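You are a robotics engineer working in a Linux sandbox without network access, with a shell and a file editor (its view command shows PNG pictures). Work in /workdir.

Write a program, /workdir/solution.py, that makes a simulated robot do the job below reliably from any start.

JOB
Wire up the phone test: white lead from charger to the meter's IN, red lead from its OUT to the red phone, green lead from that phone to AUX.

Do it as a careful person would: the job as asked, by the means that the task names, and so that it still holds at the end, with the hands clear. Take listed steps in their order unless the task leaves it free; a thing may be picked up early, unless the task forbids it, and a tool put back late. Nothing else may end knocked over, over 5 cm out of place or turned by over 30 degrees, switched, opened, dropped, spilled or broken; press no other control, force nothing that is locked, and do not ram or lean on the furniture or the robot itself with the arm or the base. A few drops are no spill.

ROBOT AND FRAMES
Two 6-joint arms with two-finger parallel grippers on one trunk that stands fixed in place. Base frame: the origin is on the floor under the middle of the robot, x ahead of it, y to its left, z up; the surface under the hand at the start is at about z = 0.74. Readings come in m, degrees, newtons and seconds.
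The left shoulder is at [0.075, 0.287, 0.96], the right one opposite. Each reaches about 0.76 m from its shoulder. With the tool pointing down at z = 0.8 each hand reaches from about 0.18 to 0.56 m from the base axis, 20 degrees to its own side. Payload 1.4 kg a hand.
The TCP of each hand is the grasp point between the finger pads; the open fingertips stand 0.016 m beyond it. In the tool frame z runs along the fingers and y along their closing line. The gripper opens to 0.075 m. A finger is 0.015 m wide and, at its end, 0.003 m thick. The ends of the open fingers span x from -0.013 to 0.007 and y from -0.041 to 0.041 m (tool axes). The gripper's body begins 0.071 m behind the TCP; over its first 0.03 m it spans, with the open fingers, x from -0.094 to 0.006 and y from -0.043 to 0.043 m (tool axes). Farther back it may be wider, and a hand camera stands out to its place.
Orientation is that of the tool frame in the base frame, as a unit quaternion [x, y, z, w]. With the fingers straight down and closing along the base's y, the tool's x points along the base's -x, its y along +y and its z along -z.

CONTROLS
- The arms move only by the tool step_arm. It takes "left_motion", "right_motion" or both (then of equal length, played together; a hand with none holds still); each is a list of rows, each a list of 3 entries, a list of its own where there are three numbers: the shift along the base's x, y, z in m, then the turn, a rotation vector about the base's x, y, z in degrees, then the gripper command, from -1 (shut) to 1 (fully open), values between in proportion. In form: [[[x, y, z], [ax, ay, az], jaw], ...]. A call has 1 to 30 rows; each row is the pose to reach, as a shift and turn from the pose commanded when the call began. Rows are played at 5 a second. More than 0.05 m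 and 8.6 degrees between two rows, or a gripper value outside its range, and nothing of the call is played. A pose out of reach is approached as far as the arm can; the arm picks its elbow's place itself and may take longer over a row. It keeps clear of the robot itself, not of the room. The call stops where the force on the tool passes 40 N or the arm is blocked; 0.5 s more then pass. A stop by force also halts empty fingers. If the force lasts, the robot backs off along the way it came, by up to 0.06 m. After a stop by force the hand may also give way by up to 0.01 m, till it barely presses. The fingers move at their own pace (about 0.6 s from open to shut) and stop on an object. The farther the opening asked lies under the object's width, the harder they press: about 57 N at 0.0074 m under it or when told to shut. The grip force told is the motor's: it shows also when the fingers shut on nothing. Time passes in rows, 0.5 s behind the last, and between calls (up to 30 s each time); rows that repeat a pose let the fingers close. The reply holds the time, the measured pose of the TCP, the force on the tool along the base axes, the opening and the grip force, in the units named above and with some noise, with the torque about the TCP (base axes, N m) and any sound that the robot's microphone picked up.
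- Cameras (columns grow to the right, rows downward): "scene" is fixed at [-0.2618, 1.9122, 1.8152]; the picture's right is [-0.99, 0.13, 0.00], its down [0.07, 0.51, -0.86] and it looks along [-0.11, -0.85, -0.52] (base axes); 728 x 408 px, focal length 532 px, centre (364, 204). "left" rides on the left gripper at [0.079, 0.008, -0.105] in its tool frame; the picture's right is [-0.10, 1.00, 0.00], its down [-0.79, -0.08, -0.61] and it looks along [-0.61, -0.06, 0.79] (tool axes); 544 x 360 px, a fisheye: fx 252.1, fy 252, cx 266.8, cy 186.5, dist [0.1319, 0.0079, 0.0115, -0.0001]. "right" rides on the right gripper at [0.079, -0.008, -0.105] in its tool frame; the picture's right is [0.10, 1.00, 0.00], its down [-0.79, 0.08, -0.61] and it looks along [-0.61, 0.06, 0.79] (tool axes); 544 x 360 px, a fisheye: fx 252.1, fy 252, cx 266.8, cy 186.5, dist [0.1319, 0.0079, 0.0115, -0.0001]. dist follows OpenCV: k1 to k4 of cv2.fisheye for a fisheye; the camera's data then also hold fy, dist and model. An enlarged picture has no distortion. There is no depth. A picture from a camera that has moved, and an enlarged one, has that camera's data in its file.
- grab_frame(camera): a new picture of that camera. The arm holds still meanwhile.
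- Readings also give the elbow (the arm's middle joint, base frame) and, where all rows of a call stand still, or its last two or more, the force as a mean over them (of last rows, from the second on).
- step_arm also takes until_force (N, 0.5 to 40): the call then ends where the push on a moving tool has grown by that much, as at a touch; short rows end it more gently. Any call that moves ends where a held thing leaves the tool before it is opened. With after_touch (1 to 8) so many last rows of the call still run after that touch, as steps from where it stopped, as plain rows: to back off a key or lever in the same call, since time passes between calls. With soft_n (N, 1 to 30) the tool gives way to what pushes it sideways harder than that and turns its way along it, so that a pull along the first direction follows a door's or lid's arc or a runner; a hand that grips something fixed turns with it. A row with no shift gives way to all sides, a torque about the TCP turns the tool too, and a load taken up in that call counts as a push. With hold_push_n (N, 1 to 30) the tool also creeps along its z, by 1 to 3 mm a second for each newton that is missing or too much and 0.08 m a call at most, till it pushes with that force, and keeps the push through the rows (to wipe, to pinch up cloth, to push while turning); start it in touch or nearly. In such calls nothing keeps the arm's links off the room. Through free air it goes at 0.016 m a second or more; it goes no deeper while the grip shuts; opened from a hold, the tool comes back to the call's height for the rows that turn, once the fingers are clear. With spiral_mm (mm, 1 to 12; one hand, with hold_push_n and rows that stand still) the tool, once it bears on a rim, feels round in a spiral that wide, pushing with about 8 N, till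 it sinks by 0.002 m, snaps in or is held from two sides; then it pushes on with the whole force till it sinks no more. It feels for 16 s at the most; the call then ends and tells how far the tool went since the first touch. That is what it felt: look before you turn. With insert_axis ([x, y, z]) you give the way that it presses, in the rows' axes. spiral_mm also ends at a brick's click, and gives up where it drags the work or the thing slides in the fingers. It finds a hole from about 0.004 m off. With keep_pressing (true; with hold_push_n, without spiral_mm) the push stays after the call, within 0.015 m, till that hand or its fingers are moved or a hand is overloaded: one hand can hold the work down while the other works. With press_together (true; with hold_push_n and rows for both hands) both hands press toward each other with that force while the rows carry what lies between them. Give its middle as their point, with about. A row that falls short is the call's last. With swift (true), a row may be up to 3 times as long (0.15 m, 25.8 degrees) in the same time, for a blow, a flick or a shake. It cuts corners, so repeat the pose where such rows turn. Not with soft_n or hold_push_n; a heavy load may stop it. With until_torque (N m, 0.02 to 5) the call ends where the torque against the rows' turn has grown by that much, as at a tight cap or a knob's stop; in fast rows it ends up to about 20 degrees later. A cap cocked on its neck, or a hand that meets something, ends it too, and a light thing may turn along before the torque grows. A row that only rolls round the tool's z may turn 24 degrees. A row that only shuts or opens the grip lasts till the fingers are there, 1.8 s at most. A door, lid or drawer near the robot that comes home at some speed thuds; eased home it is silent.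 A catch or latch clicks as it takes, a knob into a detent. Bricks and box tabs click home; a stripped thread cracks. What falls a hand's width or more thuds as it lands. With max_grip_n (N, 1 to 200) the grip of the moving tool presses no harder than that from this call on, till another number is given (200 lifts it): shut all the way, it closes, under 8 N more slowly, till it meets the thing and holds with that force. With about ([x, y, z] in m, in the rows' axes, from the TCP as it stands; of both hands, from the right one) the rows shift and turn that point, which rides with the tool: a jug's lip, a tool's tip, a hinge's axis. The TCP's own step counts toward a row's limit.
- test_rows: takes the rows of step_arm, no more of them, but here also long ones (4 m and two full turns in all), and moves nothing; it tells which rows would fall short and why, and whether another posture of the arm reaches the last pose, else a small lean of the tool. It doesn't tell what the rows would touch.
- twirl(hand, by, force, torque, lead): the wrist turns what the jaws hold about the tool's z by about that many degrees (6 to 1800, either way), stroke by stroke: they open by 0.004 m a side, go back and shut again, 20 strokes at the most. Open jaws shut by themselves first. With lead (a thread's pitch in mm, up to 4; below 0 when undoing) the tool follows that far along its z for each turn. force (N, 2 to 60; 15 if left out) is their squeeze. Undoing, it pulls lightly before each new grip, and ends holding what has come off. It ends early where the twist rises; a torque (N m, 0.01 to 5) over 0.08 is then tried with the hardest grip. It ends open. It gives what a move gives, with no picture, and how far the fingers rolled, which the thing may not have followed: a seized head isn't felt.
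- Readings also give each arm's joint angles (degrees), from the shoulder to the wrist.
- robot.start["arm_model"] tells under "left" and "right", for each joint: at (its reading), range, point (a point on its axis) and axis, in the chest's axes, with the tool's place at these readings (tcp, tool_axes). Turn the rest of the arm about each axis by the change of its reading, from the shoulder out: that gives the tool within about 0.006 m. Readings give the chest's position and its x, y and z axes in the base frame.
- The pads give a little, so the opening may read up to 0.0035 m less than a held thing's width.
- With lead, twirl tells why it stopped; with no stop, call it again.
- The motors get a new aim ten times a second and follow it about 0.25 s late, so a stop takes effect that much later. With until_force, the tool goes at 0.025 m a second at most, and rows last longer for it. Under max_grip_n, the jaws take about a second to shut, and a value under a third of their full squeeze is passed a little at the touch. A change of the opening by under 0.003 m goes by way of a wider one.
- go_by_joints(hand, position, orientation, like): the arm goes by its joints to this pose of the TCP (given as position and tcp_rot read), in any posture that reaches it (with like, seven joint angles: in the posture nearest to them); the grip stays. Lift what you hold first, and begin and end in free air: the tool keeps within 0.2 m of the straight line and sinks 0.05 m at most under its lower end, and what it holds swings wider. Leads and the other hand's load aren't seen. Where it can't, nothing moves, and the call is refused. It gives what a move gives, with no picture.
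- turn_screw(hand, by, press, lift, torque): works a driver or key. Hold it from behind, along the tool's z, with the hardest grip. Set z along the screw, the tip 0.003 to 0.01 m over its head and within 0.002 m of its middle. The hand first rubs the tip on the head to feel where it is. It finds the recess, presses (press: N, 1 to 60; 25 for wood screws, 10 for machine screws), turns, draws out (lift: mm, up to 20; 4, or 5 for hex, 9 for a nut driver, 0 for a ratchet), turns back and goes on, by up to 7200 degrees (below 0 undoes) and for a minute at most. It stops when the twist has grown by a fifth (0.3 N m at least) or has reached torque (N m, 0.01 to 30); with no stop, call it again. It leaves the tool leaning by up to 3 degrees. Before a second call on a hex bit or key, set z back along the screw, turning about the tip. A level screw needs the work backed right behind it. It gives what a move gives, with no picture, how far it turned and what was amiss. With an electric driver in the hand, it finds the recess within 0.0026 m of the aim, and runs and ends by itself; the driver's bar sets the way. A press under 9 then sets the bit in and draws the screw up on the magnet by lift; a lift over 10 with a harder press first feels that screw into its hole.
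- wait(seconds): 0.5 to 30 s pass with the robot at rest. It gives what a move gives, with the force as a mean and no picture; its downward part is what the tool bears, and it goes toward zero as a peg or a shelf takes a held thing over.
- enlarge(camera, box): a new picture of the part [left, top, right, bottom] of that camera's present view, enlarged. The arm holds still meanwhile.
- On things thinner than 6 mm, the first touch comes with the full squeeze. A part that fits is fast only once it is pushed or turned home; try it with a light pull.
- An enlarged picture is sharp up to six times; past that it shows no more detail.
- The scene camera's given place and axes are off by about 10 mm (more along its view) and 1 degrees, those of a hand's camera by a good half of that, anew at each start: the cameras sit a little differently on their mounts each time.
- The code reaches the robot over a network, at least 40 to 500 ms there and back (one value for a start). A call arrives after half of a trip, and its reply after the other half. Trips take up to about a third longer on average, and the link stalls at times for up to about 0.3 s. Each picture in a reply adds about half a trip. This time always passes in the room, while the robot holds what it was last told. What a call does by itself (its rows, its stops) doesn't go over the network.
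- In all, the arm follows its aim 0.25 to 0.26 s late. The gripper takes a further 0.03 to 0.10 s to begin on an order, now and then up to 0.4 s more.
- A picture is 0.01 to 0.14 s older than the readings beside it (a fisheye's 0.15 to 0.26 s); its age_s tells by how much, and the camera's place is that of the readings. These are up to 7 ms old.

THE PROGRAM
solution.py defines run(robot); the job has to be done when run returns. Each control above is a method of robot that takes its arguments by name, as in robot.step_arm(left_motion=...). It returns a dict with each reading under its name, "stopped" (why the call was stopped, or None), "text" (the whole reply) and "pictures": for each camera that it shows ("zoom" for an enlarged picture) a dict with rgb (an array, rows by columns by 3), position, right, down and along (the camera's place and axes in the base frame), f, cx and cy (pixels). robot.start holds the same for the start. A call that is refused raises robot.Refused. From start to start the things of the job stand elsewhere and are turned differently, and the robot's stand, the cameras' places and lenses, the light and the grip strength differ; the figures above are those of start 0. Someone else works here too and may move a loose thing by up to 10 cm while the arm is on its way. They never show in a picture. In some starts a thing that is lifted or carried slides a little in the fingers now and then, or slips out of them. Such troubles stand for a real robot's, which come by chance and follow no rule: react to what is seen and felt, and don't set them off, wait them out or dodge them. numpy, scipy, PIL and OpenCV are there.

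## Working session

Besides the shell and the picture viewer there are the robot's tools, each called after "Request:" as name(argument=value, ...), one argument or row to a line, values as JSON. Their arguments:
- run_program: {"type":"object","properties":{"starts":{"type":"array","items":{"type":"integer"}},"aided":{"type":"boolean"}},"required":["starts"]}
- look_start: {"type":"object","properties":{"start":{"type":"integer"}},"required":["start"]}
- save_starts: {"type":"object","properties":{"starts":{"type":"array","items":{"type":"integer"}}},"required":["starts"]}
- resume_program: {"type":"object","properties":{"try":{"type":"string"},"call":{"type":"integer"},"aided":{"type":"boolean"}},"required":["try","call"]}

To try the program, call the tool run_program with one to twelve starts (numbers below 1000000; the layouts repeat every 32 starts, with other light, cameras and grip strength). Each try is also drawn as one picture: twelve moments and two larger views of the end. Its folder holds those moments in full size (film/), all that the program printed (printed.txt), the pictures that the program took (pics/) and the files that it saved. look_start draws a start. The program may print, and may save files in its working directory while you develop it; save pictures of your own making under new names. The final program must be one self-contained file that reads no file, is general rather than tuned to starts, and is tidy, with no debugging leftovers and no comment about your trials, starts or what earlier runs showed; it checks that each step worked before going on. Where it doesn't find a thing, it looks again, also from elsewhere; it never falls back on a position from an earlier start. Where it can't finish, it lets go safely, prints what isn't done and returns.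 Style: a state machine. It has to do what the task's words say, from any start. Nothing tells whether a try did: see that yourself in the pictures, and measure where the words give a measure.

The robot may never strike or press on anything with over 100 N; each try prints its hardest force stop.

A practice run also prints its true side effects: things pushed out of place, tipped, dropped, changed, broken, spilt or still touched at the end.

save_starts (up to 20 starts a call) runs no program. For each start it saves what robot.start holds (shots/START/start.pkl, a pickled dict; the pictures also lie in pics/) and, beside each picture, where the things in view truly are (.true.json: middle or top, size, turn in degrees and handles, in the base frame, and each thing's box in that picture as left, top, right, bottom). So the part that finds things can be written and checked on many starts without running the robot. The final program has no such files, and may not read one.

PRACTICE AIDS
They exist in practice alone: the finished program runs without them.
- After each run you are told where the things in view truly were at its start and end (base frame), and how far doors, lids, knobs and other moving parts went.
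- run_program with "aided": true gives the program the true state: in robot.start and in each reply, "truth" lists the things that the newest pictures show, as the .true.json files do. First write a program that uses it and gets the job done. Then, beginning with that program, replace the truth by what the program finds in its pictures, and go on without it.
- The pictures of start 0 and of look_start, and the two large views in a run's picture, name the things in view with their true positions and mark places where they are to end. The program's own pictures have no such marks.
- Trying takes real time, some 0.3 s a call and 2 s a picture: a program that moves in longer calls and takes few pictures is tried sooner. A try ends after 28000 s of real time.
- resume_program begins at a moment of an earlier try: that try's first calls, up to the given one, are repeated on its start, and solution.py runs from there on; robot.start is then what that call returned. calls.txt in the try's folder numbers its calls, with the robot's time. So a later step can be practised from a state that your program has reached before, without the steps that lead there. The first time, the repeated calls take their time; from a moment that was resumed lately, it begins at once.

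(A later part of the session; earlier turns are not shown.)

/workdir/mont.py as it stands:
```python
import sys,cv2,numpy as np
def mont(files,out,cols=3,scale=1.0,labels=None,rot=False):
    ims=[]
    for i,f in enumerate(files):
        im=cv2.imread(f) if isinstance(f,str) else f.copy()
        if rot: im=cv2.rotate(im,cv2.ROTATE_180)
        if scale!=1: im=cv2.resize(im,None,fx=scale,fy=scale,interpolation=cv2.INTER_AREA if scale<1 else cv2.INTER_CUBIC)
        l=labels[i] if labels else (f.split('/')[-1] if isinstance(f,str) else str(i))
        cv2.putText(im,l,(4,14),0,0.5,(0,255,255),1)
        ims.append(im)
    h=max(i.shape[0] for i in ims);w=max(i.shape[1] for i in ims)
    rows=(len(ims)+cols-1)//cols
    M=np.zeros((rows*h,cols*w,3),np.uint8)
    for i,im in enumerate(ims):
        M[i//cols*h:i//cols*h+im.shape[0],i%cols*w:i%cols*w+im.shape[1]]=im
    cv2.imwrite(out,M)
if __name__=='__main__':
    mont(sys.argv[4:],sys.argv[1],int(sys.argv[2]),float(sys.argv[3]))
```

```bash
cd /workdir && cat src/f_see.py; cat x_run.py; cat runs/018_start5/log.txt
```

```text
# ---------------------------------------------------------------- seeing

def find_mount(hand):
    """Place the camera on the hand from where it sees the tips of the open fingers."""
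    tool, heels, rays = inverse(hand.told_mount), [], []
    for side in (-1, 1):
        tip = finger(side, FULL_OPENING, FINGER_TIP)

        def outline(place):
            edges = silhouette(tip, place, 0.002, DARK)
            return edges.only(edges.points[:, 2] > -8 * MM)

        heel = HEEL + (0, side * FULL_OPENING / 2, 0)
        picture = hand.look(carry(hand.place, heel - (0, 0, 6 * MM)), 0.2)
        guess, _ = slide_outline(picture, outline, [shift(0, 0, z) @ tool for z in (-8 * MM, 0, 8 * MM)], 170)
        guess = pose(carry(guess, heel) - carry(tool, heel)) @ tool
        fit = fit_pose(picture, outline, guess, spread(5 * MM, 0.5 * DEG), (10, 6, 4, 3, 2))
        if fit.share < 0.6:
            return False
        heels.append(heel)
        rays.append(unit(carry(fit.place, heel)))

    def misses(step):
        return np.r_[(unit(carry(tool @ from_vector(step), heels)) - rays).ravel() / 0.0005, step / spread(6 * MM, 0.5 * DEG)]

    hand.mount = inverse(tool @ from_vector(least_squares(misses, np.zeros(6), x_scale=MM).x))
    return True


def find_device(hand, picture, look):
    """Search a wide picture for a device and fit it in a closer one; gives its pose in the camera's frame, or None."""
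    camera = inverse(picture.place)
    guesses = [camera @ pose((x, picture.place[1, 3] + y, SOCKET_Z)) @ turn(roll=roll)
               for x in np.arange(0.43, 0.63, 0.025) for y in np.arange(-0.13, 0.17, 0.065) for roll in (-3 * DEG, 3 * DEG)]
    guess, score = slide_outline(picture, look.coarse, guesses, 45)
    log("  wide", score, pv(picture.place @ guess))
    if score < 0.3:
        return None
    middle = carry(guess, (0, (look.low[1] + look.high[1]) / 2, 0))
    close = hand.look(carry(picture.place, middle), 0.07 / np.linalg.norm(middle))
    guesses = [pose(middle * farther) @ guess @ turn(yaw, 0, roll) for farther in (-0.05, -0.025, 0, 0.025, 0.05)
               for yaw in (-5 * DEG, 0, 5 * DEG) for roll in (-3 * DEG, 0, 3 * DEG)]
    guess, _ = slide_outline(close, look.coarse, guesses, 40, hand.hides)
    guess = fit_pose(close, look.coarse, guess, spread(0.02, 5 * DEG), (8, 6, 4), hand.hides).place
    fit = fit_pose(close, look.fine, guess, spread(0.02, 5 * DEG), (5, 4, 3, 2, 2), hand.hides)
    dbg("find", close, look.fine, fit.place, hand.hides)
    log("  close", fit.share, fit.count, pv(picture.place @ fit.place))
    return fit.place if fit.share > 0.8 and fit.count > 150 else None


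def track_device(hand, look, place, radius, hidden):
    """Fit a device that is expected within a radius of a pose, and anchor the hand on it; gives the picture, or None."""
    middle = carry(place, (0, (look.low[1] + look.high[1]) / 2.6, -8 * MM))
    picture = hand.look(middle, 0.062 / np.linalg.norm(middle - hand.camera[:3, 3]))
    guess = inverse(picture.place) @ place
    pixels = int(radius / np.linalg.norm(guess[:3, 3]) * picture.focal[0]) + 4
    guesses = [pose(guess[:3, 3] * farther) @ guess @ turn(roll=roll)
               for farther in (0, -0.025, 0.025, -0.05, 0.05) for roll in (0, -2 * DEG, 2 * DEG)]
    start, _ = slide_outline(picture, look.coarse, guesses, pixels, hidden)
    prior = pose(start[:3, 3], guess[:3, :3])
    fit = fit_pose(picture, look.fine, start, spread(4 * MM, 0.5 * DEG), (6, 4, 3, 2, 2), hidden, prior)
    dbg("dev", picture, look.fine, fit.place, hidden)
    log("  device", fit.share, fit.count, pv(inverse(guess) @ fit.place))
    if fit.share < 0.6 or fit.count < 40:
        return None
    hand.anchor(fit.place, place)
    picture.place = hand.camera
    return picture


class TopView:
    """The bench as seen from straight above, a pixel a millimetre: how much each spot has each lead's colour."""

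    def __init__(self, hand, picture, middle, radius, bodies):
        xs, ys = (np.arange(value - radius, value + radius, MM) for value in middle[:2])
        self.grid = np.dstack([*np.meshgrid(xs, ys, indexing="ij"), np.full((len(xs), len(ys)), TABLE_Z + 4 * MM)])
        camera = inverse(picture.place)
        points = carry(camera, self.grid)
        pixels, few = picture.pixels(points), points[::2, ::2].reshape(-1, 3)
        covered = np.any([hand.hides(few)] + [covers(body, camera, few, 0.002) for body in bodies], axis=0)
        covered = covered.reshape(points[::2, ::2].shape[:2]).repeat(2, axis=0).repeat(2, axis=1)
        seen = picture.holds(pixels) & ~covered[:len(xs), :len(ys)]
        colours = sample(picture.rgb, pixels)
        usual = np.median(colours[seen], axis=0) + 1 if seen.any() else np.ones(3)
        colours[~seen] = usual
        bare = cv2.medianBlur(np.clip(colours * 110 / usual, 0, 255).astype(np.uint8), 71) * usual / 110
        red, green, blue = np.moveaxis(np.log((colours + 8) / (bare + 8)).astype(np.float32), 2, 0)
        fields = {WHITE: np.minimum((blue - 0.15) / 0.25, (blue - red + 0.05) / 0.1),
                  RED: (red - green - 0.15) / 0.3, GREEN: (green - red - 0.15) / 0.3}
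        self.fields = {colour: np.clip(field, 0, 1) * seen for colour, field in fields.items()}

    def at(self, points, colours):
        """The strongest of these colours at each point."""
        pixels = (points - self.grid[0, 0])[None, :, 1::-1] / MM
        return np.max([sample(self.fields[colour], pixels)[0] for colour in colours], axis=0)

    def littered(self, place, along, across, colours):
        """Square millimetres of these colours in a rectangle of a pose's frame."""
        spots = [(x, y, 0) for x in np.arange(*along, MM) for y in np.arange(*across, MM)]
        return np.sum(self.at(carry(place, spots), colours) > 0.5)

    def plugs(self, link):
        """Poses that look like a link's plug, the likeliest first."""
        shape, yaws = link.shape, np.arange(-180, 180, 10) * DEG
        scores = np.array([cv2.filter2D(self.fields[link.colour], -1, plug_stamp(shape, yaw), borderType=cv2.BORDER_CONSTANT)
                           for yaw in yaws])
        best, guesses = scores.max(axis=0), []
        while len(guesses) < 4 and best.max() > 0.5:
            cell = np.unravel_index(best.argmax(), best.shape)
            yaw = yaws[scores[:, cell[0], cell[1]].argmax()]
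            log("  guess", float(best.max()), self.grid[cell] * 1e3, yaw / DEG)
            guesses.append(pose((*self.grid[cell][:2], TABLE_Z + shape.height / 2)) @ turn(yaw) @ shift(shape.length / 2))
            best[np.linalg.norm(self.grid - self.grid[cell], axis=2) < 20 * MM] = 0
        return guesses

    def cord(self, link, plug):
        """Poses along the cord that leaves a plug, 5 mm apart."""
        place, places = plug @ shift(-link.shape.length - 10 * MM), []
        ahead = np.array([(-x, y, 0) for x in range(3, 14) for y in (-1, 0, 1)]) * MM
        bends = np.arange(-25, 26, 2.5) * DEG
        for _ in range(20):
            scores = [self.at(carry(place @ turn(bend), ahead), [link.colour]).mean() - 0.2 * abs(bend) for bend in bends]
            if max(scores) < 0.25:
                break
            place = place @ turn(bends[np.argmax(scores)]) @ shift(-5 * MM)
            places.append(place)
        return places


def plug_stamp(shape, yaw):
    """Weights that sum a colour over a plug's body and cord, less that colour round about."""
    rows, columns = np.mgrid[-32:33, -32:33] * MM
    along = rows * np.cos(yaw) + columns * np.sin(yaw)
    across = np.abs(columns * np.cos(yaw) - rows * np.sin(yaw))
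    end, side = shape.length / 2, shape.width / 2
    areas = ((0.85, (np.abs(along) < end - MM) & (across < side - 0.5 * MM)),
             (0.15, (along < -end) & (along > -end - 14 * MM) & (across < 2 * MM)),
             (-0.6, (np.abs(along) < end) & (across > side + MM) & (across < side + 4 * MM)),
             (-0.3, (along < -end - 3 * MM) & (along > -end - 14 * MM) & (across > 4.5 * MM) & (across < 8 * MM)),
             (-0.1, (along > end + 3 * MM) & (along < end + 17 * MM) & (across < 3 * MM)))
    return sum(weight * area / area.sum() for weight, area in areas).astype(np.float32)


def fit_lying_plug(hand, picture, link, place, radius, yaws):
    """Fit a plug that is expected to lie flat within a radius of a pose; gives its pose in the base frame."""
    guess, back = inverse(picture.place) @ place, shift(-link.shape.length / 2)
    guesses = [pose(guess[:3, 3] * farther) @ guess @ back @ turn(yaw * DEG) @ inverse(back)
               for farther in (0, -0.05, 0.05) for yaw in yaws]
    scale = picture.focal[0] / np.linalg.norm(guess[:3, 3])
    start, _ = slide_outline(picture, link.outline, guesses, int(radius * scale), hand.hides)
    reaches = np.maximum(np.array([1.2, 0.9, 0.6, 0.4, 0.3, 0.3]) * MM * scale, 2)
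    fit = fit_pose(picture, link.outline, start, [0.01] * 3 + [1 * DEG, 1 * DEG, 10 * DEG], reaches, hand.hides)
    dbg("plug", picture, link.outline, fit.place, hand.hides)
    fit.place = picture.place @ fit.place
    log("  plug", fit.share, fit.count, pv(fit.place))
    return fit


def fit_held_plug(hand, link, held):
    """Fit the plug between the fingers; gives its pose in the hand."""
    def hidden(points):
        return hand.hides(points, 0.003)

    picture = hand.look(carry(hand.place @ held, (-0.6 * link.shape.length, 0, 0)), 0.1)
    back = shift(-0.7 * link.shape.length)
    guesses = [inverse(hand.mount) @ held @ back @ turn(pitch=pitch * DEG) @ inverse(back)
               for pitch in (0, -4, 4, -8, 8, -14, 14)]
    start, _ = slide_outline(picture, link.outline, guesses, 40, hidden)
    fit = fit_pose(picture, link.outline, start, [4 * MM, 2 * MM, 2 * MM, 1 * DEG, 5 * DEG, 1 * DEG], (10, 7, 5, 3, 3), hidden)
    dbg("held", picture, link.outline, fit.place, hidden)
    fit.place = hand.mount @ fit.place
    return fit


def sits_in(hand, picture, link, socket):
    """Whether a picture shows a plug home in its socket."""
    def outline(place):
        return link.shape.outline(place, ANY)

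    guess = inverse(picture.place) @ socket
    fit = fit_pose(picture, outline, guess, [3 * MM, 0.3 * MM, 0.3 * MM, 1 * DEG, 1 * DEG, 1 * DEG], (5, 4, 3, 2), hand.hides)
    dbg("seat", picture, outline, fit.place, hand.hides)
    log("  seat", fit.share, fit.count, pv(inverse(guess) @ fit.place))
    return fit.share > 0.5


SLACK = np.radians([0.9, 1.1, 1.1, 1.8, 1.8, 1.8])
def run(robot):
    job = Job(robot)
    ray = unit(np.array([1, 0, -0.4]))
    for side, x, y in ((0, 0.43, 0.3), (0, 0.45, 0.03), (1, 0.48, -0.05), (1, 0.43, -0.25)):
        hand = job.use(job.hands[side])
        goal = stance((x - 0.02, y, 0.80), 0, 33 * DEG)
        tip = inverse(goal) @ pose(goal[:3, 3] + (0.028, 0, -0.012))
        hand.go(shift(z=0.1) @ goal, pose(-ray * 0.03) @ goal, opening=0.01, rest=2)
        hand.go(goal, step=0.006)
        for speed in (0.004, 0.002):
          for k in range(5):
            aim = moved(hand.aim, difference(hand.place, goal))
            if k == 0 and speed == 0.002: aim = pose((0, 0.002, 0.002)) @ aim
            tool, jac = hand.arm.forward(hand.joints)
            way = np.linalg.solve(jac, np.r_[ray * 0.012, 0, 0, 0])
            back = difference(tool, hand.arm.forward(hand.joints - np.sign(way) * np.maximum(np.abs(way), SLACK))[0])
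            start = moved(aim, back)
            n = int(np.linalg.norm(back[:3]) / speed) + 1
            hand.drive([start] * 3 + [between(start, aim, (i + 1) / n) for i in range(n)], rest=1)
            log(side, y, speed, k, pv(inverse(goal @ tip) @ hand.place @ tip), (np.degrees(way), back * 1e3) if k == 0 and speed == 0.004 else '')
        for k in range(3):
            hand.drive([pose(ray * 0.0025) @ hand.aim], step=0.001, rest=1)
            log(' on', pv(inverse(pose(ray * 0.0025 * (k + 1)) @ goal @ tip) @ hand.place @ tip))
4 0 0.3 0.0 0 [ 0.7 -1.2  0.9 -1.4 -0.1 -0. ] (array([ 0. ,  2.8, -2.4, -0.4,  0. ,  0. ]), array([-16.9,   1.4,   2. , -10.2,  24.1, -27.6]))
5 0 0.3 0.0 1 [ 0.4 -0.  -1.4  0.1 -0.1  0.2] 
6 0 0.3 0.0 2 [-0.9  0.7  0.4  1.3  0.1  0.1] 
7 0 0.3 0.0 3 [-0.   0.8  0.3 -0.2  0.  -0.2] 
8 0 0.3 0.0 4 [ 1.3 -1.8  0.7 -1.2 -0.1 -0. ] 
9 0 0.3 0.0 0 [-1.3  2.5  1.2 -0.1  0.1  0.1] 
10 0 0.3 0.0 1 [-0.5  0.4  0.3  0.   0.   0. ] 
11 0 0.3 0.0 2 [-0.5 -0.5 -0.9  0.2  0.2  0.2] 
12 0 0.3 0.0 3 [ 0.7  1.1  0.5  1.2 -0.2 -0.4] 
13 0 0.3 0.0 4 [ 0.9 -1.1 -0.2 -1.3  0.1  0.1] 
14  on [ 0.2 -1.5 -0.3 -1.3  0.1  0.1]
15  on [ 0.4 -1.5  0.3 -1.3  0.1  0.1]
16  on [ 1.2 -1.3  0.2 -1.3  0.1  0.1]
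19 0 0.03 0.0 0 [-2.3  1.  -2.9 -0.3  0.5  0.2] (array([-1. ,  2. , -2.2, -0.1, -0.4, -1. ]), array([-13.8,   7.1,   3.1,  27. ,   6.9,  22.3]))
20 0 0.03 0.0 1 [-0.1 -0.2  0.7  0.4  0.1  0. ] 
21 0 0.03 0.0 2 [-0.1  0.9 -0.9 -0.1  0.  -0.1] 
22 0 0.03 0.0 3 [ 0.3 -0.6  0.9 -0.   0.2 -0.1] 
23 0 0.03 0.0 4 [-0.2  0.3  0.2 -0.  -0.4  0.4] 
24 0 0.03 0.0 0 [ 0.6  0.9  1.6 -0.1 -0.1 -0.4] 
25 0 0.03 0.0 1 [0.1 0.4 1.  0.1 0.1 0.1] 
26 0 0.03 0.0 2 [-0.9  0.6 -0.7 -0.   0.   0.3] 
27 0 0.03 0.0 3 [ 0.1  0.2 -0.2 -0.1 -0.1  0. ] 
28 0 0.03 0.0 4 [ 0.7 -0.2  0.7  0.1  0.   0.1] 
29  on [ 0.1 -0.3  0.3  0.2  0.2 -0.2]
30  on [ 0.3  0.2 -0.5  0.2  0.3 -0.1]
31  on [ 0.4 -0.4 -0.3  0.2  0.2 -0.2]
35 1 -0.05 0.0 0 [ 2.3  0.4  1.9 -0.6 -0.8 -0.2] (array([-0.9,  2.1, -2.5,  0.1, -0.4, -0.8]), array([ -3.9,   1.2,   7.5,  10.1, -36.1, -25.4]))
36 1 -0.05 0.0 1 [ 1.9 -0.2  0.6 -0.1 -0.2 -0.1] 
37 1 -0.05 0.0 2 [-1.2 -0.7  0.5  0.2  0.2  0.2] 
38 1 -0.05 0.0 3 [-0.1 -0.1 -0.4 -0.1 -0.1  0.1] 
39 1 -0.05 0.0 4 [-0.9  0.1 -0.3 -0.1  0.  -0.2] 
40 1 -0.05 0.0 0 [ 1.3  1.9  2.2 -0.   0.  -0.1] 
41 1 -0.05 0.0 1 [-1.4  0.7  0.1  0.1 -0.2 -0. ] 
42 1 -0.05 0.0 2 [ 0.6  0.2  0.5 -0.1  0.1  0.1] 
43 1 -0.05 0.0 3 [ 0.4 -0.7 -1.4  0.  -0.1  0.1] 
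44 1 -0.05 0.0 4 [ 0.5  0.2  0.2  0.1  0.1 -0.1] 
45  on [-0.6  0.   0.2  0.2  0.2 -0.3]
46  on [-0.3 -0.2 -0.3  0.1  0.2 -0.4]
47  on [-0.2 -0.6  0.5  0.2  0.2 -0.3]
50 1 -0.25 0.0 0 [ 0.6  0.1  0.9 -0.2 -0.2  0.2] (array([-0.4,  2.7, -2.4, -0.4, -0.2, -0.3]), array([-16.6,  -1.5,   2.2, -14.5,  19.9, -27.3]))
51 1 -0.25 0.0 1 [-2.1 -0.8 -1.2 -0.1  0.  -0.1] 
52 1 -0.25 0.0 2 [ 1.8 -0.1 -0.5  0.1  0.1 -0. ] 
53 1 -0.25 0.0 3 [-0.6 -0.1 -0.1 -0.1 -0.1  0. ] 
54 1 -0.25 0.0 4 [-0.3  0.1  1.2  0.1  0.   0.1] 
55 1 -0.25 0.0 0 [ 1.9  1.7  2.5  0.1 -0.2 -0.1] 
56 1 -0.25 0.0 1 [-0.7  0.8 -0.3 -0.   0.2  0.3] 
57 1 -0.25 0.0 2 [-0.5 -1.5 -0.4 -0.2  0.  -0.3] 
58 1 -0.25 0.0 3 [0.3 0.3 0.2 0.  0.  0.1] 
59 1 -0.25 0.0 4 [0.1 0.8 0.  0.1 0.1 0.1] 
60  on [-0.2  0.5 -0.2  0.   0.   0.1]
61  on [-0.1  0.   0.4  0.   0.   0.1]
62  on [ 0.3  0.4  1.4  0.2 -0.1  0.2]
```

```bash
cd /workdir && cat src/g_job.py | head -260
```

```text
# ---------------------------------------------------------------- ways to take hold

WORKING_TILTS = (33, 40, 29)
CARRY_Z = TABLE_Z + 0.07


class Grip:
    """A way to hold a lead: the tool's pose in the plug's frame, with the fingers' heels on the bench."""

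    def __init__(self, spot, tilt, width, slack, final):
        self.spot, self.width, self.opening, self.final = spot, width, width + slack * MM, final
        toe = max(0, -11 * MM * np.sin(tilt * DEG))
        self.tool = spot @ shift(-6 * MM, 0, toe) @ stance((0, 0, 0), 0, tilt * DEG) @ pose(-HEEL)

    def has_room(self, view, plug):
        """Whether the bench is bare where the fingers come down and close."""
        near, far = self.width / 2 + 2 * MM, self.opening / 2 + 4 * MM
        litter = [view.littered(plug @ self.spot, (-9 * MM, 7 * MM), across, view.fields) for across in ((near, far), (-far, -near))]
        return max(litter) < 6

    def fits(self, width):
        return -3 * MM < width - self.width < 0


def grips(shape, cord):
    """The grips that serve to plug in, then those that only serve to lay the plug elsewhere."""
    body = shift(10 * MM - shape.length, 0, -shape.height / 2)
    for slack in (15, 9):
        for tilt in WORKING_TILTS:
            yield Grip(body, tilt, shape.width, slack, True)
    for spot, width in [(body, shape.width)] + [(place @ shift(z=-shape.height / 2), CORD_WIDTH) for place in cord]:
        for yaw in (0, np.pi):
            for tilt in (15, 2, -10, 33, 41):
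                yield Grip(spot @ turn(yaw), tilt, width, 12, False)


# ---------------------------------------------------------------- the state machine

ROUNDS = 10
PUSHES = (4, 8, 12, 15, 18, 21, 24, 27, 30)
AIM_OFFSETS = np.array([(0, 0, 0), (0, 0, 0), (0, 0, 0.9), (0, 0, -0.9), (0, 0.9, 0), (0, -0.9, 0)]) * MM


class Job:
    """Each state is a method that does one step, checks it, and returns the next state."""

    def __init__(self, robot):
        self.robot, self.bench = robot, Bench()
        self.hands = [Hand(robot, side) for side in ("left", "right")]
        self.hand = self.hands[1]
        self.link = self.plug = self.grip = self.held = self.wide = self.close = None
        self.rounds = self.pushes = self.inspections = 0
        self.by_cord = False

    def run(self):
        state = self.calibrate
        while state is not None:
            log(state.__name__.upper())
            try:
                state = state()
            except (Setback, self.robot.Refused) as setback:
                log("SETBACK", setback)
                state = self.recover

    # ------------------------------------------------------------ states

    def calibrate(self):
        """Find where each camera truly sits on its hand."""
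        for hand in self.hands:
            self.use(hand)
            for x, y in ((0.31, 0.17), (0.29, 0.08), (0.33, 0.26)):
                hand.go(stance((x, hand.sign * y, 0.89)), rest=3)
                if find_mount(hand):
                    break
            log(" mount", pv(inverse(hand.told_mount) @ hand.mount))
        return self.survey

    def survey(self):
        """Go along the bench till all devices are found; known ones tie each view to the others."""
        devices = self.bench.devices
        for z, y in [(0.91, y) for y in (-0.17, 0.01, 0.19, -0.35, 0.37)] + [(0.89, y) for y in np.arange(-0.45, 0.5, 0.09)]:
            hand = self.use(self.nearer_hand(y))
            hand.go(stance((0.35, y, z), 0, 35 * DEG), rest=3)
            wide = hand.look((0.51, y, SOCKET_Z), 0.6)
            known = sorted((abs(place[1, 3] - y), name) for name, place in devices.items())
            for name in [name for gap, name in known[:1] if gap < 0.19] + [name for name in LOOKS if name not in devices]:
                log(" device", name)
                seen = find_device(hand, wide, LOOKS[name])
                if seen is not None:
                    hand.anchor(seen, devices.setdefault(name, upright(hand.camera @ seen, SOCKET_Z)))
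                    wide.place = hand.camera
            if len(devices) == len(LOOKS):
                log(" devices", *[pv(devices[name])[:4] for name in LOOKS])
                return self.choose
        print("Not found:", ", ".join(name for name in LOOKS if name not in devices))
        return self.finish

    def choose(self):
        """Take up the first connection that is still open."""
        waiting = [link for link in LINKS if link not in self.bench.plugged]
        if not waiting:
            return self.inspect
        self.link, self.rounds, self.by_cord = waiting[0], 0, False
        self.plug = self.socket @ shift(-0.1)
        self.use(self.nearer_hand(self.socket[1, 3]))
        log("LINK", self.link.name)
        return self.seek

    def seek(self):
        """Look for the plug on the bench, first round where it should be, then farther off."""
        self.rounds += 1
        if self.rounds > ROUNDS:
            return self.finish
        hand, link = self.hand, self.link
        for x, aside, tilt in ((0.31, 0, 6), (0.36, -0.07, 10), (0.29, 0.1, 0), (0.29, -0.2, 0), (0.37, 0.05, 10), (0.33, 0.24, 6)):
            view = stance((x, np.clip(self.plug[1, 3] + aside, -0.45, 0.45), 0.9), 0, tilt * DEG)
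            if view[1, 3] * hand.sign < -0.2 or not hand.reaches(view):
                continue
            hand.go(view, rest=3, opening=FULL_OPENING)
            picture = hand.look(carry(hand.camera, (0, 0, 1)), 0.7)
            self.wide = TopView(hand, picture, (0.4, view[1, 3]), 0.22, self.bench.bodies())
            for guess in self.wide.plugs(link):
                middle = carry(guess, (-link.shape.length - 0.015, 0, 0))
                picture = hand.look(middle, 0.26)
                fit = fit_lying_plug(hand, picture, link, guess, 6 * MM, (0, -8, 8, 180))
                if fit.share > 0.7 and fit.count > 25 and abs(fit.place[2, 3] - guess[2, 3]) < 0.022:
                    self.plug = upright(fit.place, guess[2, 3])
                    picture.place = pose(self.plug[:3, 3] - fit.place[:3, 3]) @ picture.place
                    self.close = TopView(hand, picture, middle, 0.09, self.bench.bodies() + [carry(self.plug, link.shape.body)])
                    return self.plan
        self.use(self.other_hand)
        return self.seek

    def plan(self):
        """Choose the first grip that has room on the bench and that the arm can take."""
        hand = self.hand
        cord = [inverse(self.plug) @ place for place in self.close.cord(self.link, self.plug)]
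        dbg("top", self.close, [self.plug @ place for place in cord], self.plug)
        for careful in (True, False):
            for grip in grips(self.link.shape, cord):
                goal = self.plug @ grip.tool
                if careful and ((self.by_cord and grip.width > CORD_WIDTH) or not grip.has_room(self.close, self.plug)):
                    continue
                if grip.final and hand is not self.nearer_hand(self.socket[1, 3]):
                    continue
                if self.bench.clear(carry(goal, hand_points(grip.opening)), 7 * MM) and hand.reaches(shift(z=0.08) @ goal, goal):
                    self.grip, self.by_cord = grip, False
                    log(" grip", careful, grip.final, grip.opening * 1e3, pv(grip.spot), pv(grip.tool)[4])
                    return self.approach
        self.use(self.other_hand)
        return self.seek

    def approach(self):
        """Come down on the plug in stages, and see at each where it lies."""
        hand, link, grip = self.hand, self.link, self.grip
        hand.go(*(shift(z=z) @ self.plug @ grip.tool for z in (0.09, 0.045)), opening=grip.opening + 0.02, rest=3)
        if not self.spot_plug(0.02):
            return self.withdraw
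        hand.go(shift(z=0.014) @ self.plug @ grip.tool, opening=grip.opening, step=0.01, rest=3)
        if not self.spot_plug(0.006) and grip.width > CORD_WIDTH:
            return self.withdraw
        return self.descend

    def descend(self):
        """Lower the fingers till they rest on the bench."""
        hand, goal = self.hand, self.plug @ self.grip.tool
        for _ in range(24):
            miss = difference(hand.place, goal)
            aside, height = np.linalg.norm(miss[:2]), -miss[2]
            step = 0.6 * miss
            step[2] = -np.clip(0.4 * height, 0.8 * MM, 3 * MM) if aside < 1.5 * MM or height < 7 * MM or height > 13 * MM else 0
            hand.nudge(step, rest=2)
            log("  down", difference(goal, hand.place)[:3] * 1e3, hand.force)
            if hand.force[2] > (5.5 if height < 6 * MM else 9) or height < -4 * MM:
                break
        log(" TABLE", self.link.shape.name, difference(goal, hand.place)[:3] * 1e3, hand.force)
        if hand.place[2, 3] - goal[2, 3] > 4.5 * MM:
            self.by_cord = True
            return self.withdraw
        return self.grasp

    def grasp(self):
        """Shut the fingers, and lift what they hold clear of the devices."""
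        hand, grip = self.hand, self.grip
        hand.grip(0)
        log(" width", hand.width * 1e3)
        if not grip.fits(hand.width):
            self.by_cord = hand.width > CORD_WIDTH
            hand.grip(grip.opening)
            return self.withdraw
        self.held = inverse(grip.tool)
        back = np.clip(self.plug[0, 3] + 0.065 - self.bench.front(self.plug[1, 3]), 0, 0.15)
        back = min(back, max(0, hand.camera[0, 3] - DECK_X - 0.045))
        lift = CARRY_Z - TABLE_Z if grip.final else 0.035
        hand.go(*(pose(step) @ hand.place for step in ((0, 0, 0.01), (-back, 0, 0.014), (-back, 0, lift))), step=0.012)
        self.pushes = 0
        return self.measure if grip.final else self.lay_down

    def lay_down(self):
        """Lay the plug on a bare spot before the devices, pointing at them."""
        hand, y = self.hand, self.plug[1, 3]
        others = [colour for colour in self.wide.fields if colour != self.link.colour]
        spots = [pose((self.bench.front(y) - gap, aside, self.plug[2, 3])) for gap in (0.07, 0.085, 0.1)
                 for aside in np.clip(y, self.socket[1, 3] - 0.14, self.socket[1, 3] + 0.14) + np.arange(-0.08, 0.085, 0.01)]

        def cost(spot):
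            way = np.linalg.norm(spot[:2, 3] - self.plug[:2, 3])
            return self.wide.littered(spot, (-0.05, 0.015), (-0.028, 0.028), others) * 0.5 * MM + abs(way - 0.04) + (spot[0, 3] < 0.38)

        for spot in sorted(spots, key=cost)[:12]:
            for part in (0, 0.35, 0.7, 1):
                place = spot @ turn(part * angles(self.plug)[0])
                goal = shift(z=3 * MM) @ place @ inverse(self.held)
                above = pose(place[:3, 0] * 0.015 + (0, 0, 0.035)) @ goal
                if self.bench.clear(carry(goal, hand_points(self.grip.opening)), 7 * MM) and hand.reaches(above, goal):
                    log(" lay", pv(place))
                    hand.go(above, step=0.02, rest=1)
                    hand.go(goal, step=0.006)
                    self.plug = place
                    hand.grip(self.grip.opening)
                    self.rise()
                    self.use(self.nearer_hand(self.socket[1, 3]))
                    return self.seek
        hand.go(shift(z=self.plug[2, 3] + 3 * MM - (hand.place @ self.held)[2, 3]) @ hand.place, step=0.008)
        hand.grip(self.grip.opening)
        return self.withdraw

    def measure(self):
        """Bring the plug before its socket and see, against the bare bench, how it sits in the fingers."""
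        hand = self.hand
        for aside in (0, 0.025, -0.025):
            place = self.socket @ shift(-0.095, aside, CARRY_Z - SOCKET_Z) @ turn(pitch=22 * DEG)
            hand.go(place @ inverse(self.held), step=0.02, rest=3)
            self.check_hold()
            fit = fit_held_plug(hand, self.link, self.held)
            slid = to_vector(self.grip.tool @ fit.place)
            log(" held", fit.share, fit.count, pv(self.grip.tool @ fit.place), hand.width * 1e3)
            if fit.share > 0.75 and fit.count > 20:
                self.held = fit.place
                seated = carry(self.socket @ inverse(self.held), hand_points(hand.width))
                return self.align if self.bench.clear(seated, 0) and abs(slid[4]) < 12 * DEG else self.lay_down
        return self.lay_down

    def align(self):
        """Bring the plug's tip to the socket along the camera's line of sight, where depth errors do no harm."""
        hand = self.hand
        for depth, radius in ((-0.045, 0.025), (-0.016, 0.008)):
            hand.go(self.poised(depth), step=0.015, rest=3)
            self.sight(radius)
        for depth in (-8 * MM, -4 * MM):
            for _ in range(4):
                self.creep(depth)
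                self.sight(3 * MM)
                log(" aligned", np.array(self.miss()) * 1e3, pv(self.tip))
                if self.miss()[1] < (1.0 if depth < -5 * MM else 0.5) * MM:
                    break
        self.check_hold()
        self.creep(1.5 * MM)
```

```bash
cd /workdir && cat src/g_job.py | tail -n +261; cat dev_rec.py; cat build.sh lg.sh lf.sh
```

```text
        log(" touch", pv(self.tip), hand.force)
        return self.push

    def push(self):
        """Push harder and harder till the plug snaps home; if it does not, draw it back for another try."""
        hand, axis = self.hand, self.socket[:3, 0]
        base, start = hand.aim, hand.read[:3, 3]

        def press(force):
            lead = np.clip((hand.read[:3, 3] - start) @ axis, 0, 0.03)
            spring = hand.spring((self.socket @ self.tip)[:3, 3], axis * force)
            hand.drive([moved(pose(axis * lead) @ base, spring)], step=0.004)
            log("  press", force, lead * 1e3, pv(self.tip), hand.force, hand.heard)

        hand.heard = ""
        for force in PUSHES:
            press(force + 1)
            if force == 12:
                self.sight(5 * MM)
                log(" at12", pv(self.tip))
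            if "snap" in hand.heard:
                break
        for eased in (force / 2, 0, -3, 0):
            press(eased)
        self.sight(8 * MM)
        self.check_hold()
        log(" PUSHED", self.link.name, force, hand.heard, pv(self.tip), self.link.shape.reach * 1e3)
        if "snap" in hand.heard and self.tip[0, 3] > self.link.shape.reach - 5 * MM:
            return self.release
        for force in (-4, -8, -12, -16):
            if self.tip[0, 3] > -3 * MM:
                press(force)
        hand.go(self.poised(-0.04), step=0.008)
        self.pushes += 1
        return self.measure if self.pushes < len(AIM_OFFSETS) else self.lay_down

    def release(self):
        """Let go of the seated plug and draw the fingers off it."""
        hand = self.hand
        hand.grip(self.link.shape.width + 9 * MM)
        self.bench.plugged.append(self.link)
        hand.go(pose((-0.008, 0, 0.02)) @ hand.place, step=0.008, rest=0)
        self.rise()
        return self.choose

    def withdraw(self):
        self.rise()
        return self.seek

    def recover(self):
        """After a setback: put down what the fingers hold, rise, and begin the step anew."""
        hand = self.hand
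        moves = [lambda: hand.go(pose((-0.012, 0, 0.006)) @ hand.place, step=0.006)]
        if hand.opening == 0 and hand.width > CORD_WIDTH:
            moves.append(lambda: hand.go(pose((min(hand.place[0, 3], 0.37), hand.place[1, 3], TABLE_Z + 0.028), hand.place[:3, :3]), step=0.01))
        for move in moves + [lambda: hand.grip(max(hand.opening, 0.025)), self.rise]:
            try:
                move()
            except (Setback, self.robot.Refused):
                pass
        if self.link is None:
            self.rounds += 1
            return self.calibrate if self.rounds < 3 else self.finish
        return self.choose if self.link in self.bench.plugged else self.seek

    def inspect(self):
        """Look at every socket once more; a plug that has come out is done again."""
        self.inspections += 1
        if self.inspections > 2:
            return self.finish
        for name, place in sorted(self.bench.devices.items(), key=lambda item: item[1][1, 3]):
            hand = self.use(self.nearer_hand(place[1, 3]))
            hand.go(stance(carry(place, (-0.12, -0.02, 0.11)), 0, 28 * DEG), rest=3, opening=FULL_OPENING)
            picture = track_device(hand, LOOKS[name], place, 0.025, self.hidden)
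            for link in LINKS:
                if link.device == name and picture is not None and not sits_in(hand, picture, link, self.bench.socket(link)):
                    log(" OUT", link.name)
        return self.finish if len(self.bench.plugged) == len(LINKS) else self.choose

    def finish(self):
        for hand in self.hands:
            try:
                self.park(hand)
            except (Setback, self.robot.Refused):
                print(f"The {hand.side} hand could not be parked.")
        undone = [link.name for link in LINKS if link not in self.bench.plugged]
        print("Not done: " + "; ".join(undone) if undone else "All three leads are plugged in.")

    # ------------------------------------------------------------ helpers

    @property
    def socket(self):
        return self.bench.socket(self.link)

    @property
    def tip(self):
        """The held plug's tip in the socket's frame."""
        return inverse(self.socket) @ self.hand.place @ self.held @ shift(self.link.shape.reach)

    @property
    def other_hand(self):
        return self.hands[self.hand is self.hands[0]]

    def nearer_hand(self, y):
        return self.hands[int(y < 0)]

    def use(self, hand):
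        """Make way for a hand by parking the other."""
        if hand is not self.hand:
            self.park(self.hand)
            self.hand = hand
        return hand

    def park(self, hand):
        above = shift(z=max(0, 0.9 - hand.place[2, 3])) @ hand.place
        hand.go(above, stance((0.30, hand.sign * 0.38, 1.0), 0, 15 * DEG), step=0.04, rest=1)

    def rise(self):
        hand = self.hand
        hand.go(shift(z=max(0, 0.87 - hand.place[2, 3])) @ hand.place, step=0.02, rest=0)

    def check_hold(self):
        if not self.grip.fits(self.hand.width):
            raise Setback("the plug has left the fingers")

    def spot_plug(self, radius):
        """See the lying plug again from close by, and take the hand's height from it."""
        hand, link = self.hand, self.link
        middle = carry(self.plug, (-link.shape.length / 2, 0, 0))
        picture = hand.look(middle, (radius + 0.022) / np.linalg.norm(middle - hand.camera[:3, 3]))
        fit = fit_lying_plug(hand, picture, link, self.plug, radius, (0, -5, 5))
        if fit.share < 0.65 or fit.count < 20:
            return False
        self.plug = upright(fit.place, self.plug[2, 3])
        hand.anchor(inverse(picture.place) @ fit.place, pose(self.plug[:3, 3], fit.place[:3, :3]))
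        return True

    def hidden(self, points):
        """Which points of the camera's frame lie behind the fingers, the held plug or a seated one."""
        hand, camera = self.hand, inverse(self.hand.camera)
        plugs = [(link.shape, camera @ self.bench.socket(link)) for link in self.bench.plugged]
        if hand.opening == 0:
            plugs.append((self.link.shape, inverse(hand.mount) @ self.held))
        return np.any([hand.hides(points)] + [covers(part, place, points, 0.005) for shape, place in plugs
                                              for part in (shape.body, shape.sleeve, shape.cord)], axis=0)

    def sight(self, radius):
        """Anchor the hand on the device that it is working at."""
        name = self.link.device
        for widened in (radius, radius + 0.02):
            if track_device(self.hand, LOOKS[name], self.bench.devices[name], widened, self.hidden) is not None:
                return
        raise Setback(f"the {name} is not where it was")

    def poised(self, depth):
        """The tool's pose with the plug square to the socket and its tip on the line of sight to it."""
        tip = self.held @ shift(self.link.shape.reach)
        camera = (inverse(tip) @ self.hand.mount)[:3, 3]
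        return self.socket @ pose(camera * depth / camera[0] + AIM_OFFSETS[self.pushes % len(AIM_OFFSETS)]) @ inverse(tip)

    def miss(self):
        """How deep the tip is, and how far off the line of sight."""
        depth = self.tip[0, 3]
        wanted = inverse(self.socket) @ self.poised(depth) @ self.held @ shift(self.link.shape.reach)
        return depth, np.linalg.norm(wanted[:3, 3] - self.tip[:3, 3])

    def creep(self, goal):
        """Work the tip forward to a depth in steps small enough for the joints' friction, or till it is held up."""
        depths = []
        for _ in range(25):
            depth, off = self.miss()
            left = goal - depth
            if left < 0.5 * MM and (off < 0.35 * MM or goal > 0):
                return
            step = 0.6 * difference(self.hand.place, self.poised(min(depth, goal + 1.5 * MM)))
            if left >= 0.5 * MM and off < 0.7 * MM + 0.4 * max(0, -depth - 2.5 * MM):
                depths.append(depth)
                if goal > 0 and len(depths) > 4 and depth - depths[-5] < 0.6 * MM:
                    return
                step += difference(self.poised(depth), self.poised(depth + np.clip(0.3 * left, 0.7 * MM, 2.5 * MM)))
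            self.hand.nudge(step)
            log("   creep", np.array(self.miss()) * 1e3, pv(self.tip), self.hand.force)


def run(robot):
    Job(robot).run()


import pickle as _pk
class _Rec:
    def __init__(s, r):
        s.r, s.start, s.Refused, s.f, s.n = r, r.start, r.Refused, open('rec.pkl', 'wb'), 0
        _pk.dump(('start', {}, r.start), s.f)
    def __getattr__(s, name):
        def call(**kw):
            s.n += 1
            try:
                out = getattr(s.r, name)(**kw)
            except s.Refused as e:
                _pk.dump((name, kw, 'REFUSED ' + str(e)), s.f); s.f.flush(); raise
            lean = dict(out)
            if out.get('pictures'): lean['pictures'] = {k: {a: b for a, b in v.items() if a != 'rgb'} for k, v in out['pictures'].items()}
            _pk.dump((name, kw, lean), s.f); s.f.flush()
            return out
        return call
_run = run
_R = None
def run(robot):
    global _R
    _R = _Rec(robot)
    _run(_R)
_logf = None
def log(*a):
    global _logf
    if _logf is None: _logf = open('log.txt', 'w')
    with np.printoptions(precision=1, suppress=True, linewidth=200):
        print(_R.n if _R else '', *[round(x, 2) if isinstance(x, float) else x for x in a], file=_logf, flush=True)
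def pv(T):
    return np.r_[T[:3, 3] * 1e3, np.degrees(angles(T))]
def dbg(name, picture, outline, place, hidden=None):
    pass
#!/bin/bash
cd /workdir; cat src/[a-g]_*.py "$@" dev_rec.py > solution.py
#!/bin/bash
# lg.sh run [from to]: brief log
awk -v a=${2:-0} -v b=${3:-99999} '$1>=a && $1<=b' runs/$1/log.txt | grep -vE '^[0-9]+   |^[0-9]+ [A-Z_]+$|aligned' | sed -E 's/ +/ /g; s/\[ /[/g; s/ \]/]/g' | cut -c1-150
#!/bin/bash
awk -v a=${2:-0} -v b=${3:-99999} '$1>=a && $1<=b' runs/$1/log.txt | sed -E 's/ +/ /g; s/\[ /[/g; s/ \]/]/g' | cut -c1-170
```

```bash
cd /workdir && cat lay.py; cat dev.py; cat replay.py; cat harvest.py; ls view runs | head -150; ls runs/017_start6
```

```text
import json,glob,numpy as np,cv2,sys
def truth(s):
    out={}
    for f in sorted(glob.glob(f'shots/{s}/pics/*.true.json')):
        for t in json.load(open(f))['things']:
            k=t['name']
            if k=='green jack plug': k+=str(t['centre'])
            out[k]=t
    return out
if __name__=='__main__':
    ims=[]
    for s in range(32):
        T=truth(s); im=np.full((210,420,3),200,np.uint8)
        P=lambda p:(int(round(210-(p[1]-0.05)*450)),int(round(205-(p[0]-0.17)*450)))
        for k,t in T.items():
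            col=(255,255,255) if 'white' in k else (0,0,220) if k.startswith('red') and 'phone' not in k else (0,150,0) if 'green' in k else (80,80,80)
            if 'corners' in t:
                cv2.polylines(im,[np.array([P(c) for c in t['corners']])],False,col,1)
            elif 'plug' in k:
                a=np.radians(t['yaw']+90); d=np.array([np.cos(a),np.sin(a)]); c=np.array(t['centre'][:2]); L=t['size'][2]/2
                cv2.line(im,P(c-d*L),P(c+d*L),col,5 if 'wide' in k else 3)
            elif 'size' in t:
                a=np.radians(t['yaw']); R=np.array([[np.cos(a),-np.sin(a)],[np.sin(a),np.cos(a)]]); c=np.array(t['centre'][:2])
                cv2.polylines(im,[np.array([P(c+R@(np.array(t['size'][:2])*q/2)) for q in ((1,1),(1,-1),(-1,-1),(-1,1))])],True,col,1)
        cv2.line(im,P((0.335,-1)),P((0.335,1)),(150,100,0),1)
        cv2.putText(im,str(s),(4,200),0,0.6,(0,0,0),2); cv2.rectangle(im,(0,0),(419,209),(0,0,0),1)
        ims.append(im)
    M=np.vstack([np.hstack(ims[r*4:r*4+4]) for r in range(8)]); cv2.imwrite('view/a.png',M)
    for k,t in truth(2).items(): print(k,{a:b for a,b in t.items() if a not in('box','name')})
import os
os.environ['OMP_NUM_THREADS']='1'
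from tools import *
for _f in sorted(glob.glob('/workdir/src/[c-z]_*.py')): exec(compile(open(_f).read(),_f,'exec'))
def recs(run):
    f=open(f'/workdir/runs/{run}/rec.pkl','rb'); out=[]
    while True:
        try: out.append(pickle.load(f))
        except EOFError: return out
def pv(T): return np.r_[T[:3,3]*1e3,np.degrees(angles(T))]
U=np.array([1e3,1e3,1e3,57.3,57.3,57.3])
"""replay.py run [lo hi]: rerun solution.py on a recording, drawing the fits made between calls lo and hi"""
import os,sys
os.environ['OMP_NUM_THREADS']='1'
import pickle,numpy as np,cv2
from mont import mont
run=sys.argv[1]; want=[]
for a in sys.argv[2:]:
    if a[0].isdigit(): lo,_,hi=a.partition('-'); want+=range(int(lo),int(hi or lo)+1)
src=open('solution.py' if 'new' in sys.argv else f'runs/{run}/solution.py').read()
f=open(f'runs/{run}/rec.pkl','rb')
import glob
pngs=sorted((p for p in glob.glob(f'runs/{run}/pics/*.png') if not os.path.basename(p).startswith('000_')),key=lambda p:int(os.path.basename(p).split('_')[0]))
class Done(BaseException): pass
class Robot:
    class Refused(Exception): pass
    start=pickle.load(f)[2]; n=0
    def __getattr__(s,name):
        def call(**kw):
            if want and s.n>=max(want): raise Done
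            try: nm,k,out=pickle.load(f)
            except EOFError: raise Done
            s.n+=1
            if nm!=name: print('diverged at',s.n,nm,name); raise Done
            if isinstance(out,str): raise s.Refused(out)
            for v in out.get('pictures',{}).values():
                if 'rgb' not in v: v['rgb']=cv2.imread(pngs.pop(0))[:,:,::-1]
            return out
        return call
G={}; exec(compile(src,'solution.py','exec'),G); R=Robot(); ims=[];labs=[]
def dbg(name,p,outline,place,hidden=None):
    if R.n not in want: return
    if name=='top':
        F=p.fields; im=np.dstack([F[G['WHITE']],np.maximum(F[G['WHITE']],F[G['GREEN']]),np.maximum(F[G['WHITE']],F[G['RED']])])
        im=cv2.resize((im*200).astype(np.uint8),None,fx=3,fy=3)
        for T in [place]+outline: cv2.circle(im,tuple(int(v) for v in ((T[:2,3]-p.grid[0,0,:2])[::-1]*3e3+1)),2,(255,0,255),-1)
        ims.append(cv2.rotate(im,cv2.ROTATE_180)); labs.append(f'{R.n} top'); return
    im=np.ascontiguousarray(np.clip(p.rgb,0,255).astype(np.uint8)[:,:,::-1])
    if outline is not None:
        e=outline(place); px,_=e.drawn(p,place); h=hidden(G['carry'](place,e.points)) if hidden else np.zeros(len(px),bool)
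        for (u,v),hh in zip(px,h):
            if p.holds(np.array([u,v])): cv2.circle(im,(int(round(u)),int(round(v))),0 if hh else 1,(255,0,255) if hh else (255,255,0),-1)
    ims.append(cv2.rotate(im,cv2.ROTATE_180)); labs.append(f'{R.n} {name}')
def log(*a):
    if 'log' in sys.argv and (not want or R.n>=min(want)):
        with np.printoptions(precision=1,suppress=True,linewidth=200): print(R.n,*[round(x,2) if isinstance(x,float) else x for x in a])
G['dbg']=dbg; G['log']=log
try: G['_run'](R)
except Done: pass
if ims:
    c=min(len(ims),4 if len(ims)>6 else 3); mont(ims,'view/a.png',c,{4:0.62,3:0.8,2:1,1:1}[c],labs)
"""harvest.py runs...: store the inputs of the plug fits"""
import os,sys
os.environ['OMP_NUM_THREADS']='1'
import pickle,glob,numpy as np,cv2
for run in sys.argv[1:]:
    f=open(f'runs/{run}/rec.pkl','rb')
    pngs=sorted((p for p in glob.glob(f'runs/{run}/pics/*.png') if not os.path.basename(p).startswith('000_')),key=lambda p:int(os.path.basename(p).split('_')[0]))
    class Done(BaseException): pass
    class Robot:
        class Refused(Exception): pass
        start=pickle.load(f)[2]; n=0
        def __getattr__(s,name):
            def call(**kw):
                try: nm,k,out=pickle.load(f)
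                except EOFError: raise Done
                s.n+=1
                if nm!=name: print('diverged',s.n); raise Done
                if isinstance(out,str): raise s.Refused(out)
                for v in out.get('pictures',{}).values():
                    s.png=pngs.pop(0); s.meta=dict(v); v['rgb']=cv2.imread(s.png)[:,:,::-1]
                return out
            return call
    G={}; exec(compile(open(f'runs/{run}/solution.py').read(),'s','exec'),G); R=Robot(); data=[]
    G['log']=lambda *a:None
    def wrap(name):
        fn=G[name]
        def w(hand,*a):
            out=fn(hand,*a)
            args=[('link',G['LINKS'].index(x)) if isinstance(x,G['Link']) else None if isinstance(x,G['Picture']) else x for x in a]
            data.append(dict(kind=name,run=run,n=R.n,png=R.png,meta=R.meta,mount=hand.mount,place=hand.place,width=hand.width,args=args,out=(out.place,out.share,out.count) if hasattr(out,'place') else out))
            return out
        G[name]=w
    for n in ('fit_lying_plug','fit_held_plug','sits_in'): wrap(n)
    try: G['_run'](R)
    except Done: pass
    pickle.dump(data,open(f'runs/{run}/fits.pkl','wb')); print(run,len(data))
runs:
003_start0
004_start0
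005_start0
006_start0
007_start0
007_start1
007_start10
007_start11
007_start2
007_start3
007_start4
007_start5
007_start6
007_start7
007_start8
007_start9
008_start0
009_start0
009_start1
009_start11
009_start2
009_start6
010_start0
011_start0
012_start0
013_start0
013_start6
014_start6
015_start2
016_start0
017_start16
017_start2
017_start3
017_start6
018_start0
018_start5

view:
a.png
b.png
calls.txt
film
film.png
fits.pkl
log.txt
pics
printed.txt
rec.pkl
solution.py
```

View /workdir/start0/pics/000_scene.png

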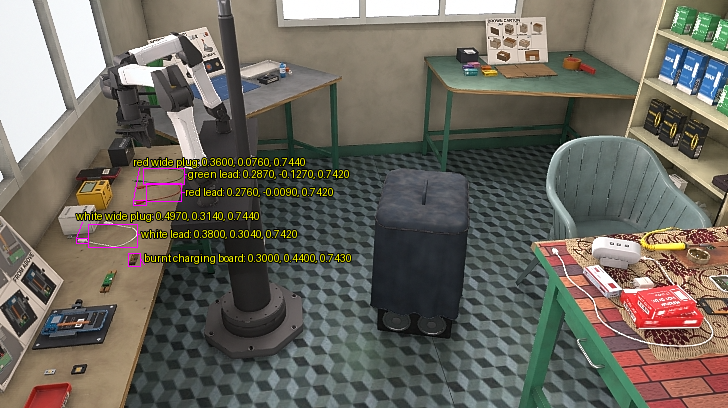

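```bash
cd /workdir && python lay.py | cut -c1-260; ls runs/017_start6/film; cat runs/017_start6/printed.txt
```

```text
white lead {'centre': [0.338, 0.306, 0.742], 'corners': [[0.368, 0.401, 0.744], [0.283, 0.318, 0.742], [0.333, 0.248, 0.742], [0.432, 0.304, 0.744]], 'top_z': 0.744}
white wide plug {'centre': [0.385, 0.414, 0.744], 'size': [0.016, 0.009, 0.046], 'yaw': -52.0, 'tilt': 90, 'foot_top_z': [0.74, 0.749]}
white small plug {'centre': [0.446, 0.316, 0.744], 'size': [0.012, 0.008, 0.042], 'yaw': -52.0, 'tilt': 90, 'foot_top_z': [0.74, 0.748]}
red lead {'centre': [0.336, 0.112, 0.742], 'corners': [[0.322, 0.168, 0.742], [0.279, 0.096, 0.742], [0.365, 0.021, 0.744], [0.437, 0.117, 0.744]], 'top_z': 0.744}
red wide plug {'centre': [0.455, 0.106, 0.744], 'size': [0.016, 0.009, 0.046], 'yaw': -122.0, 'tilt': 90, 'foot_top_z': [0.74, 0.749]}
red small plug {'centre': [0.38, 0.011, 0.744], 'size': [0.012, 0.008, 0.042], 'yaw': -122.0, 'tilt': 90, 'foot_top_z': [0.74, 0.748]}
green lead {'centre': [0.326, -0.074, 0.742], 'corners': [[0.292, -0.033, 0.742], [0.274, -0.107, 0.742], [0.386, -0.149, 0.744], [0.42, -0.033, 0.744]], 'top_z': 0.744}
green jack plug[0.442, -0.037, 0.744] {'centre': [0.442, -0.037, 0.744], 'size': [0.009, 0.009, 0.049], 'yaw': -101.0, 'tilt': 90, 'foot_top_z': [0.74, 0.749]}
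green jack plug[0.408, -0.153, 0.744] {'centre': [0.408, -0.153, 0.744], 'size': [0.009, 0.009, 0.049], 'yaw': -101.0, 'tilt': 90, 'foot_top_z': [0.74, 0.749]}
burnt charging board {'centre': [0.3, 0.54, 0.743], 'size': [0.064, 0.024, 0.006], 'yaw': -90.0, 'tilt': 0, 'foot_top_z': [0.74, 0.746]}
00_0s.png
01_43s.png
02_94s.png
03_132s.png
04_184s.png
05_256s.png
06_394s.png
07_543s.png
08_671s.png
09_787s.png
10_969s.png
11_1099s.png
All three leads are plugged in.
```

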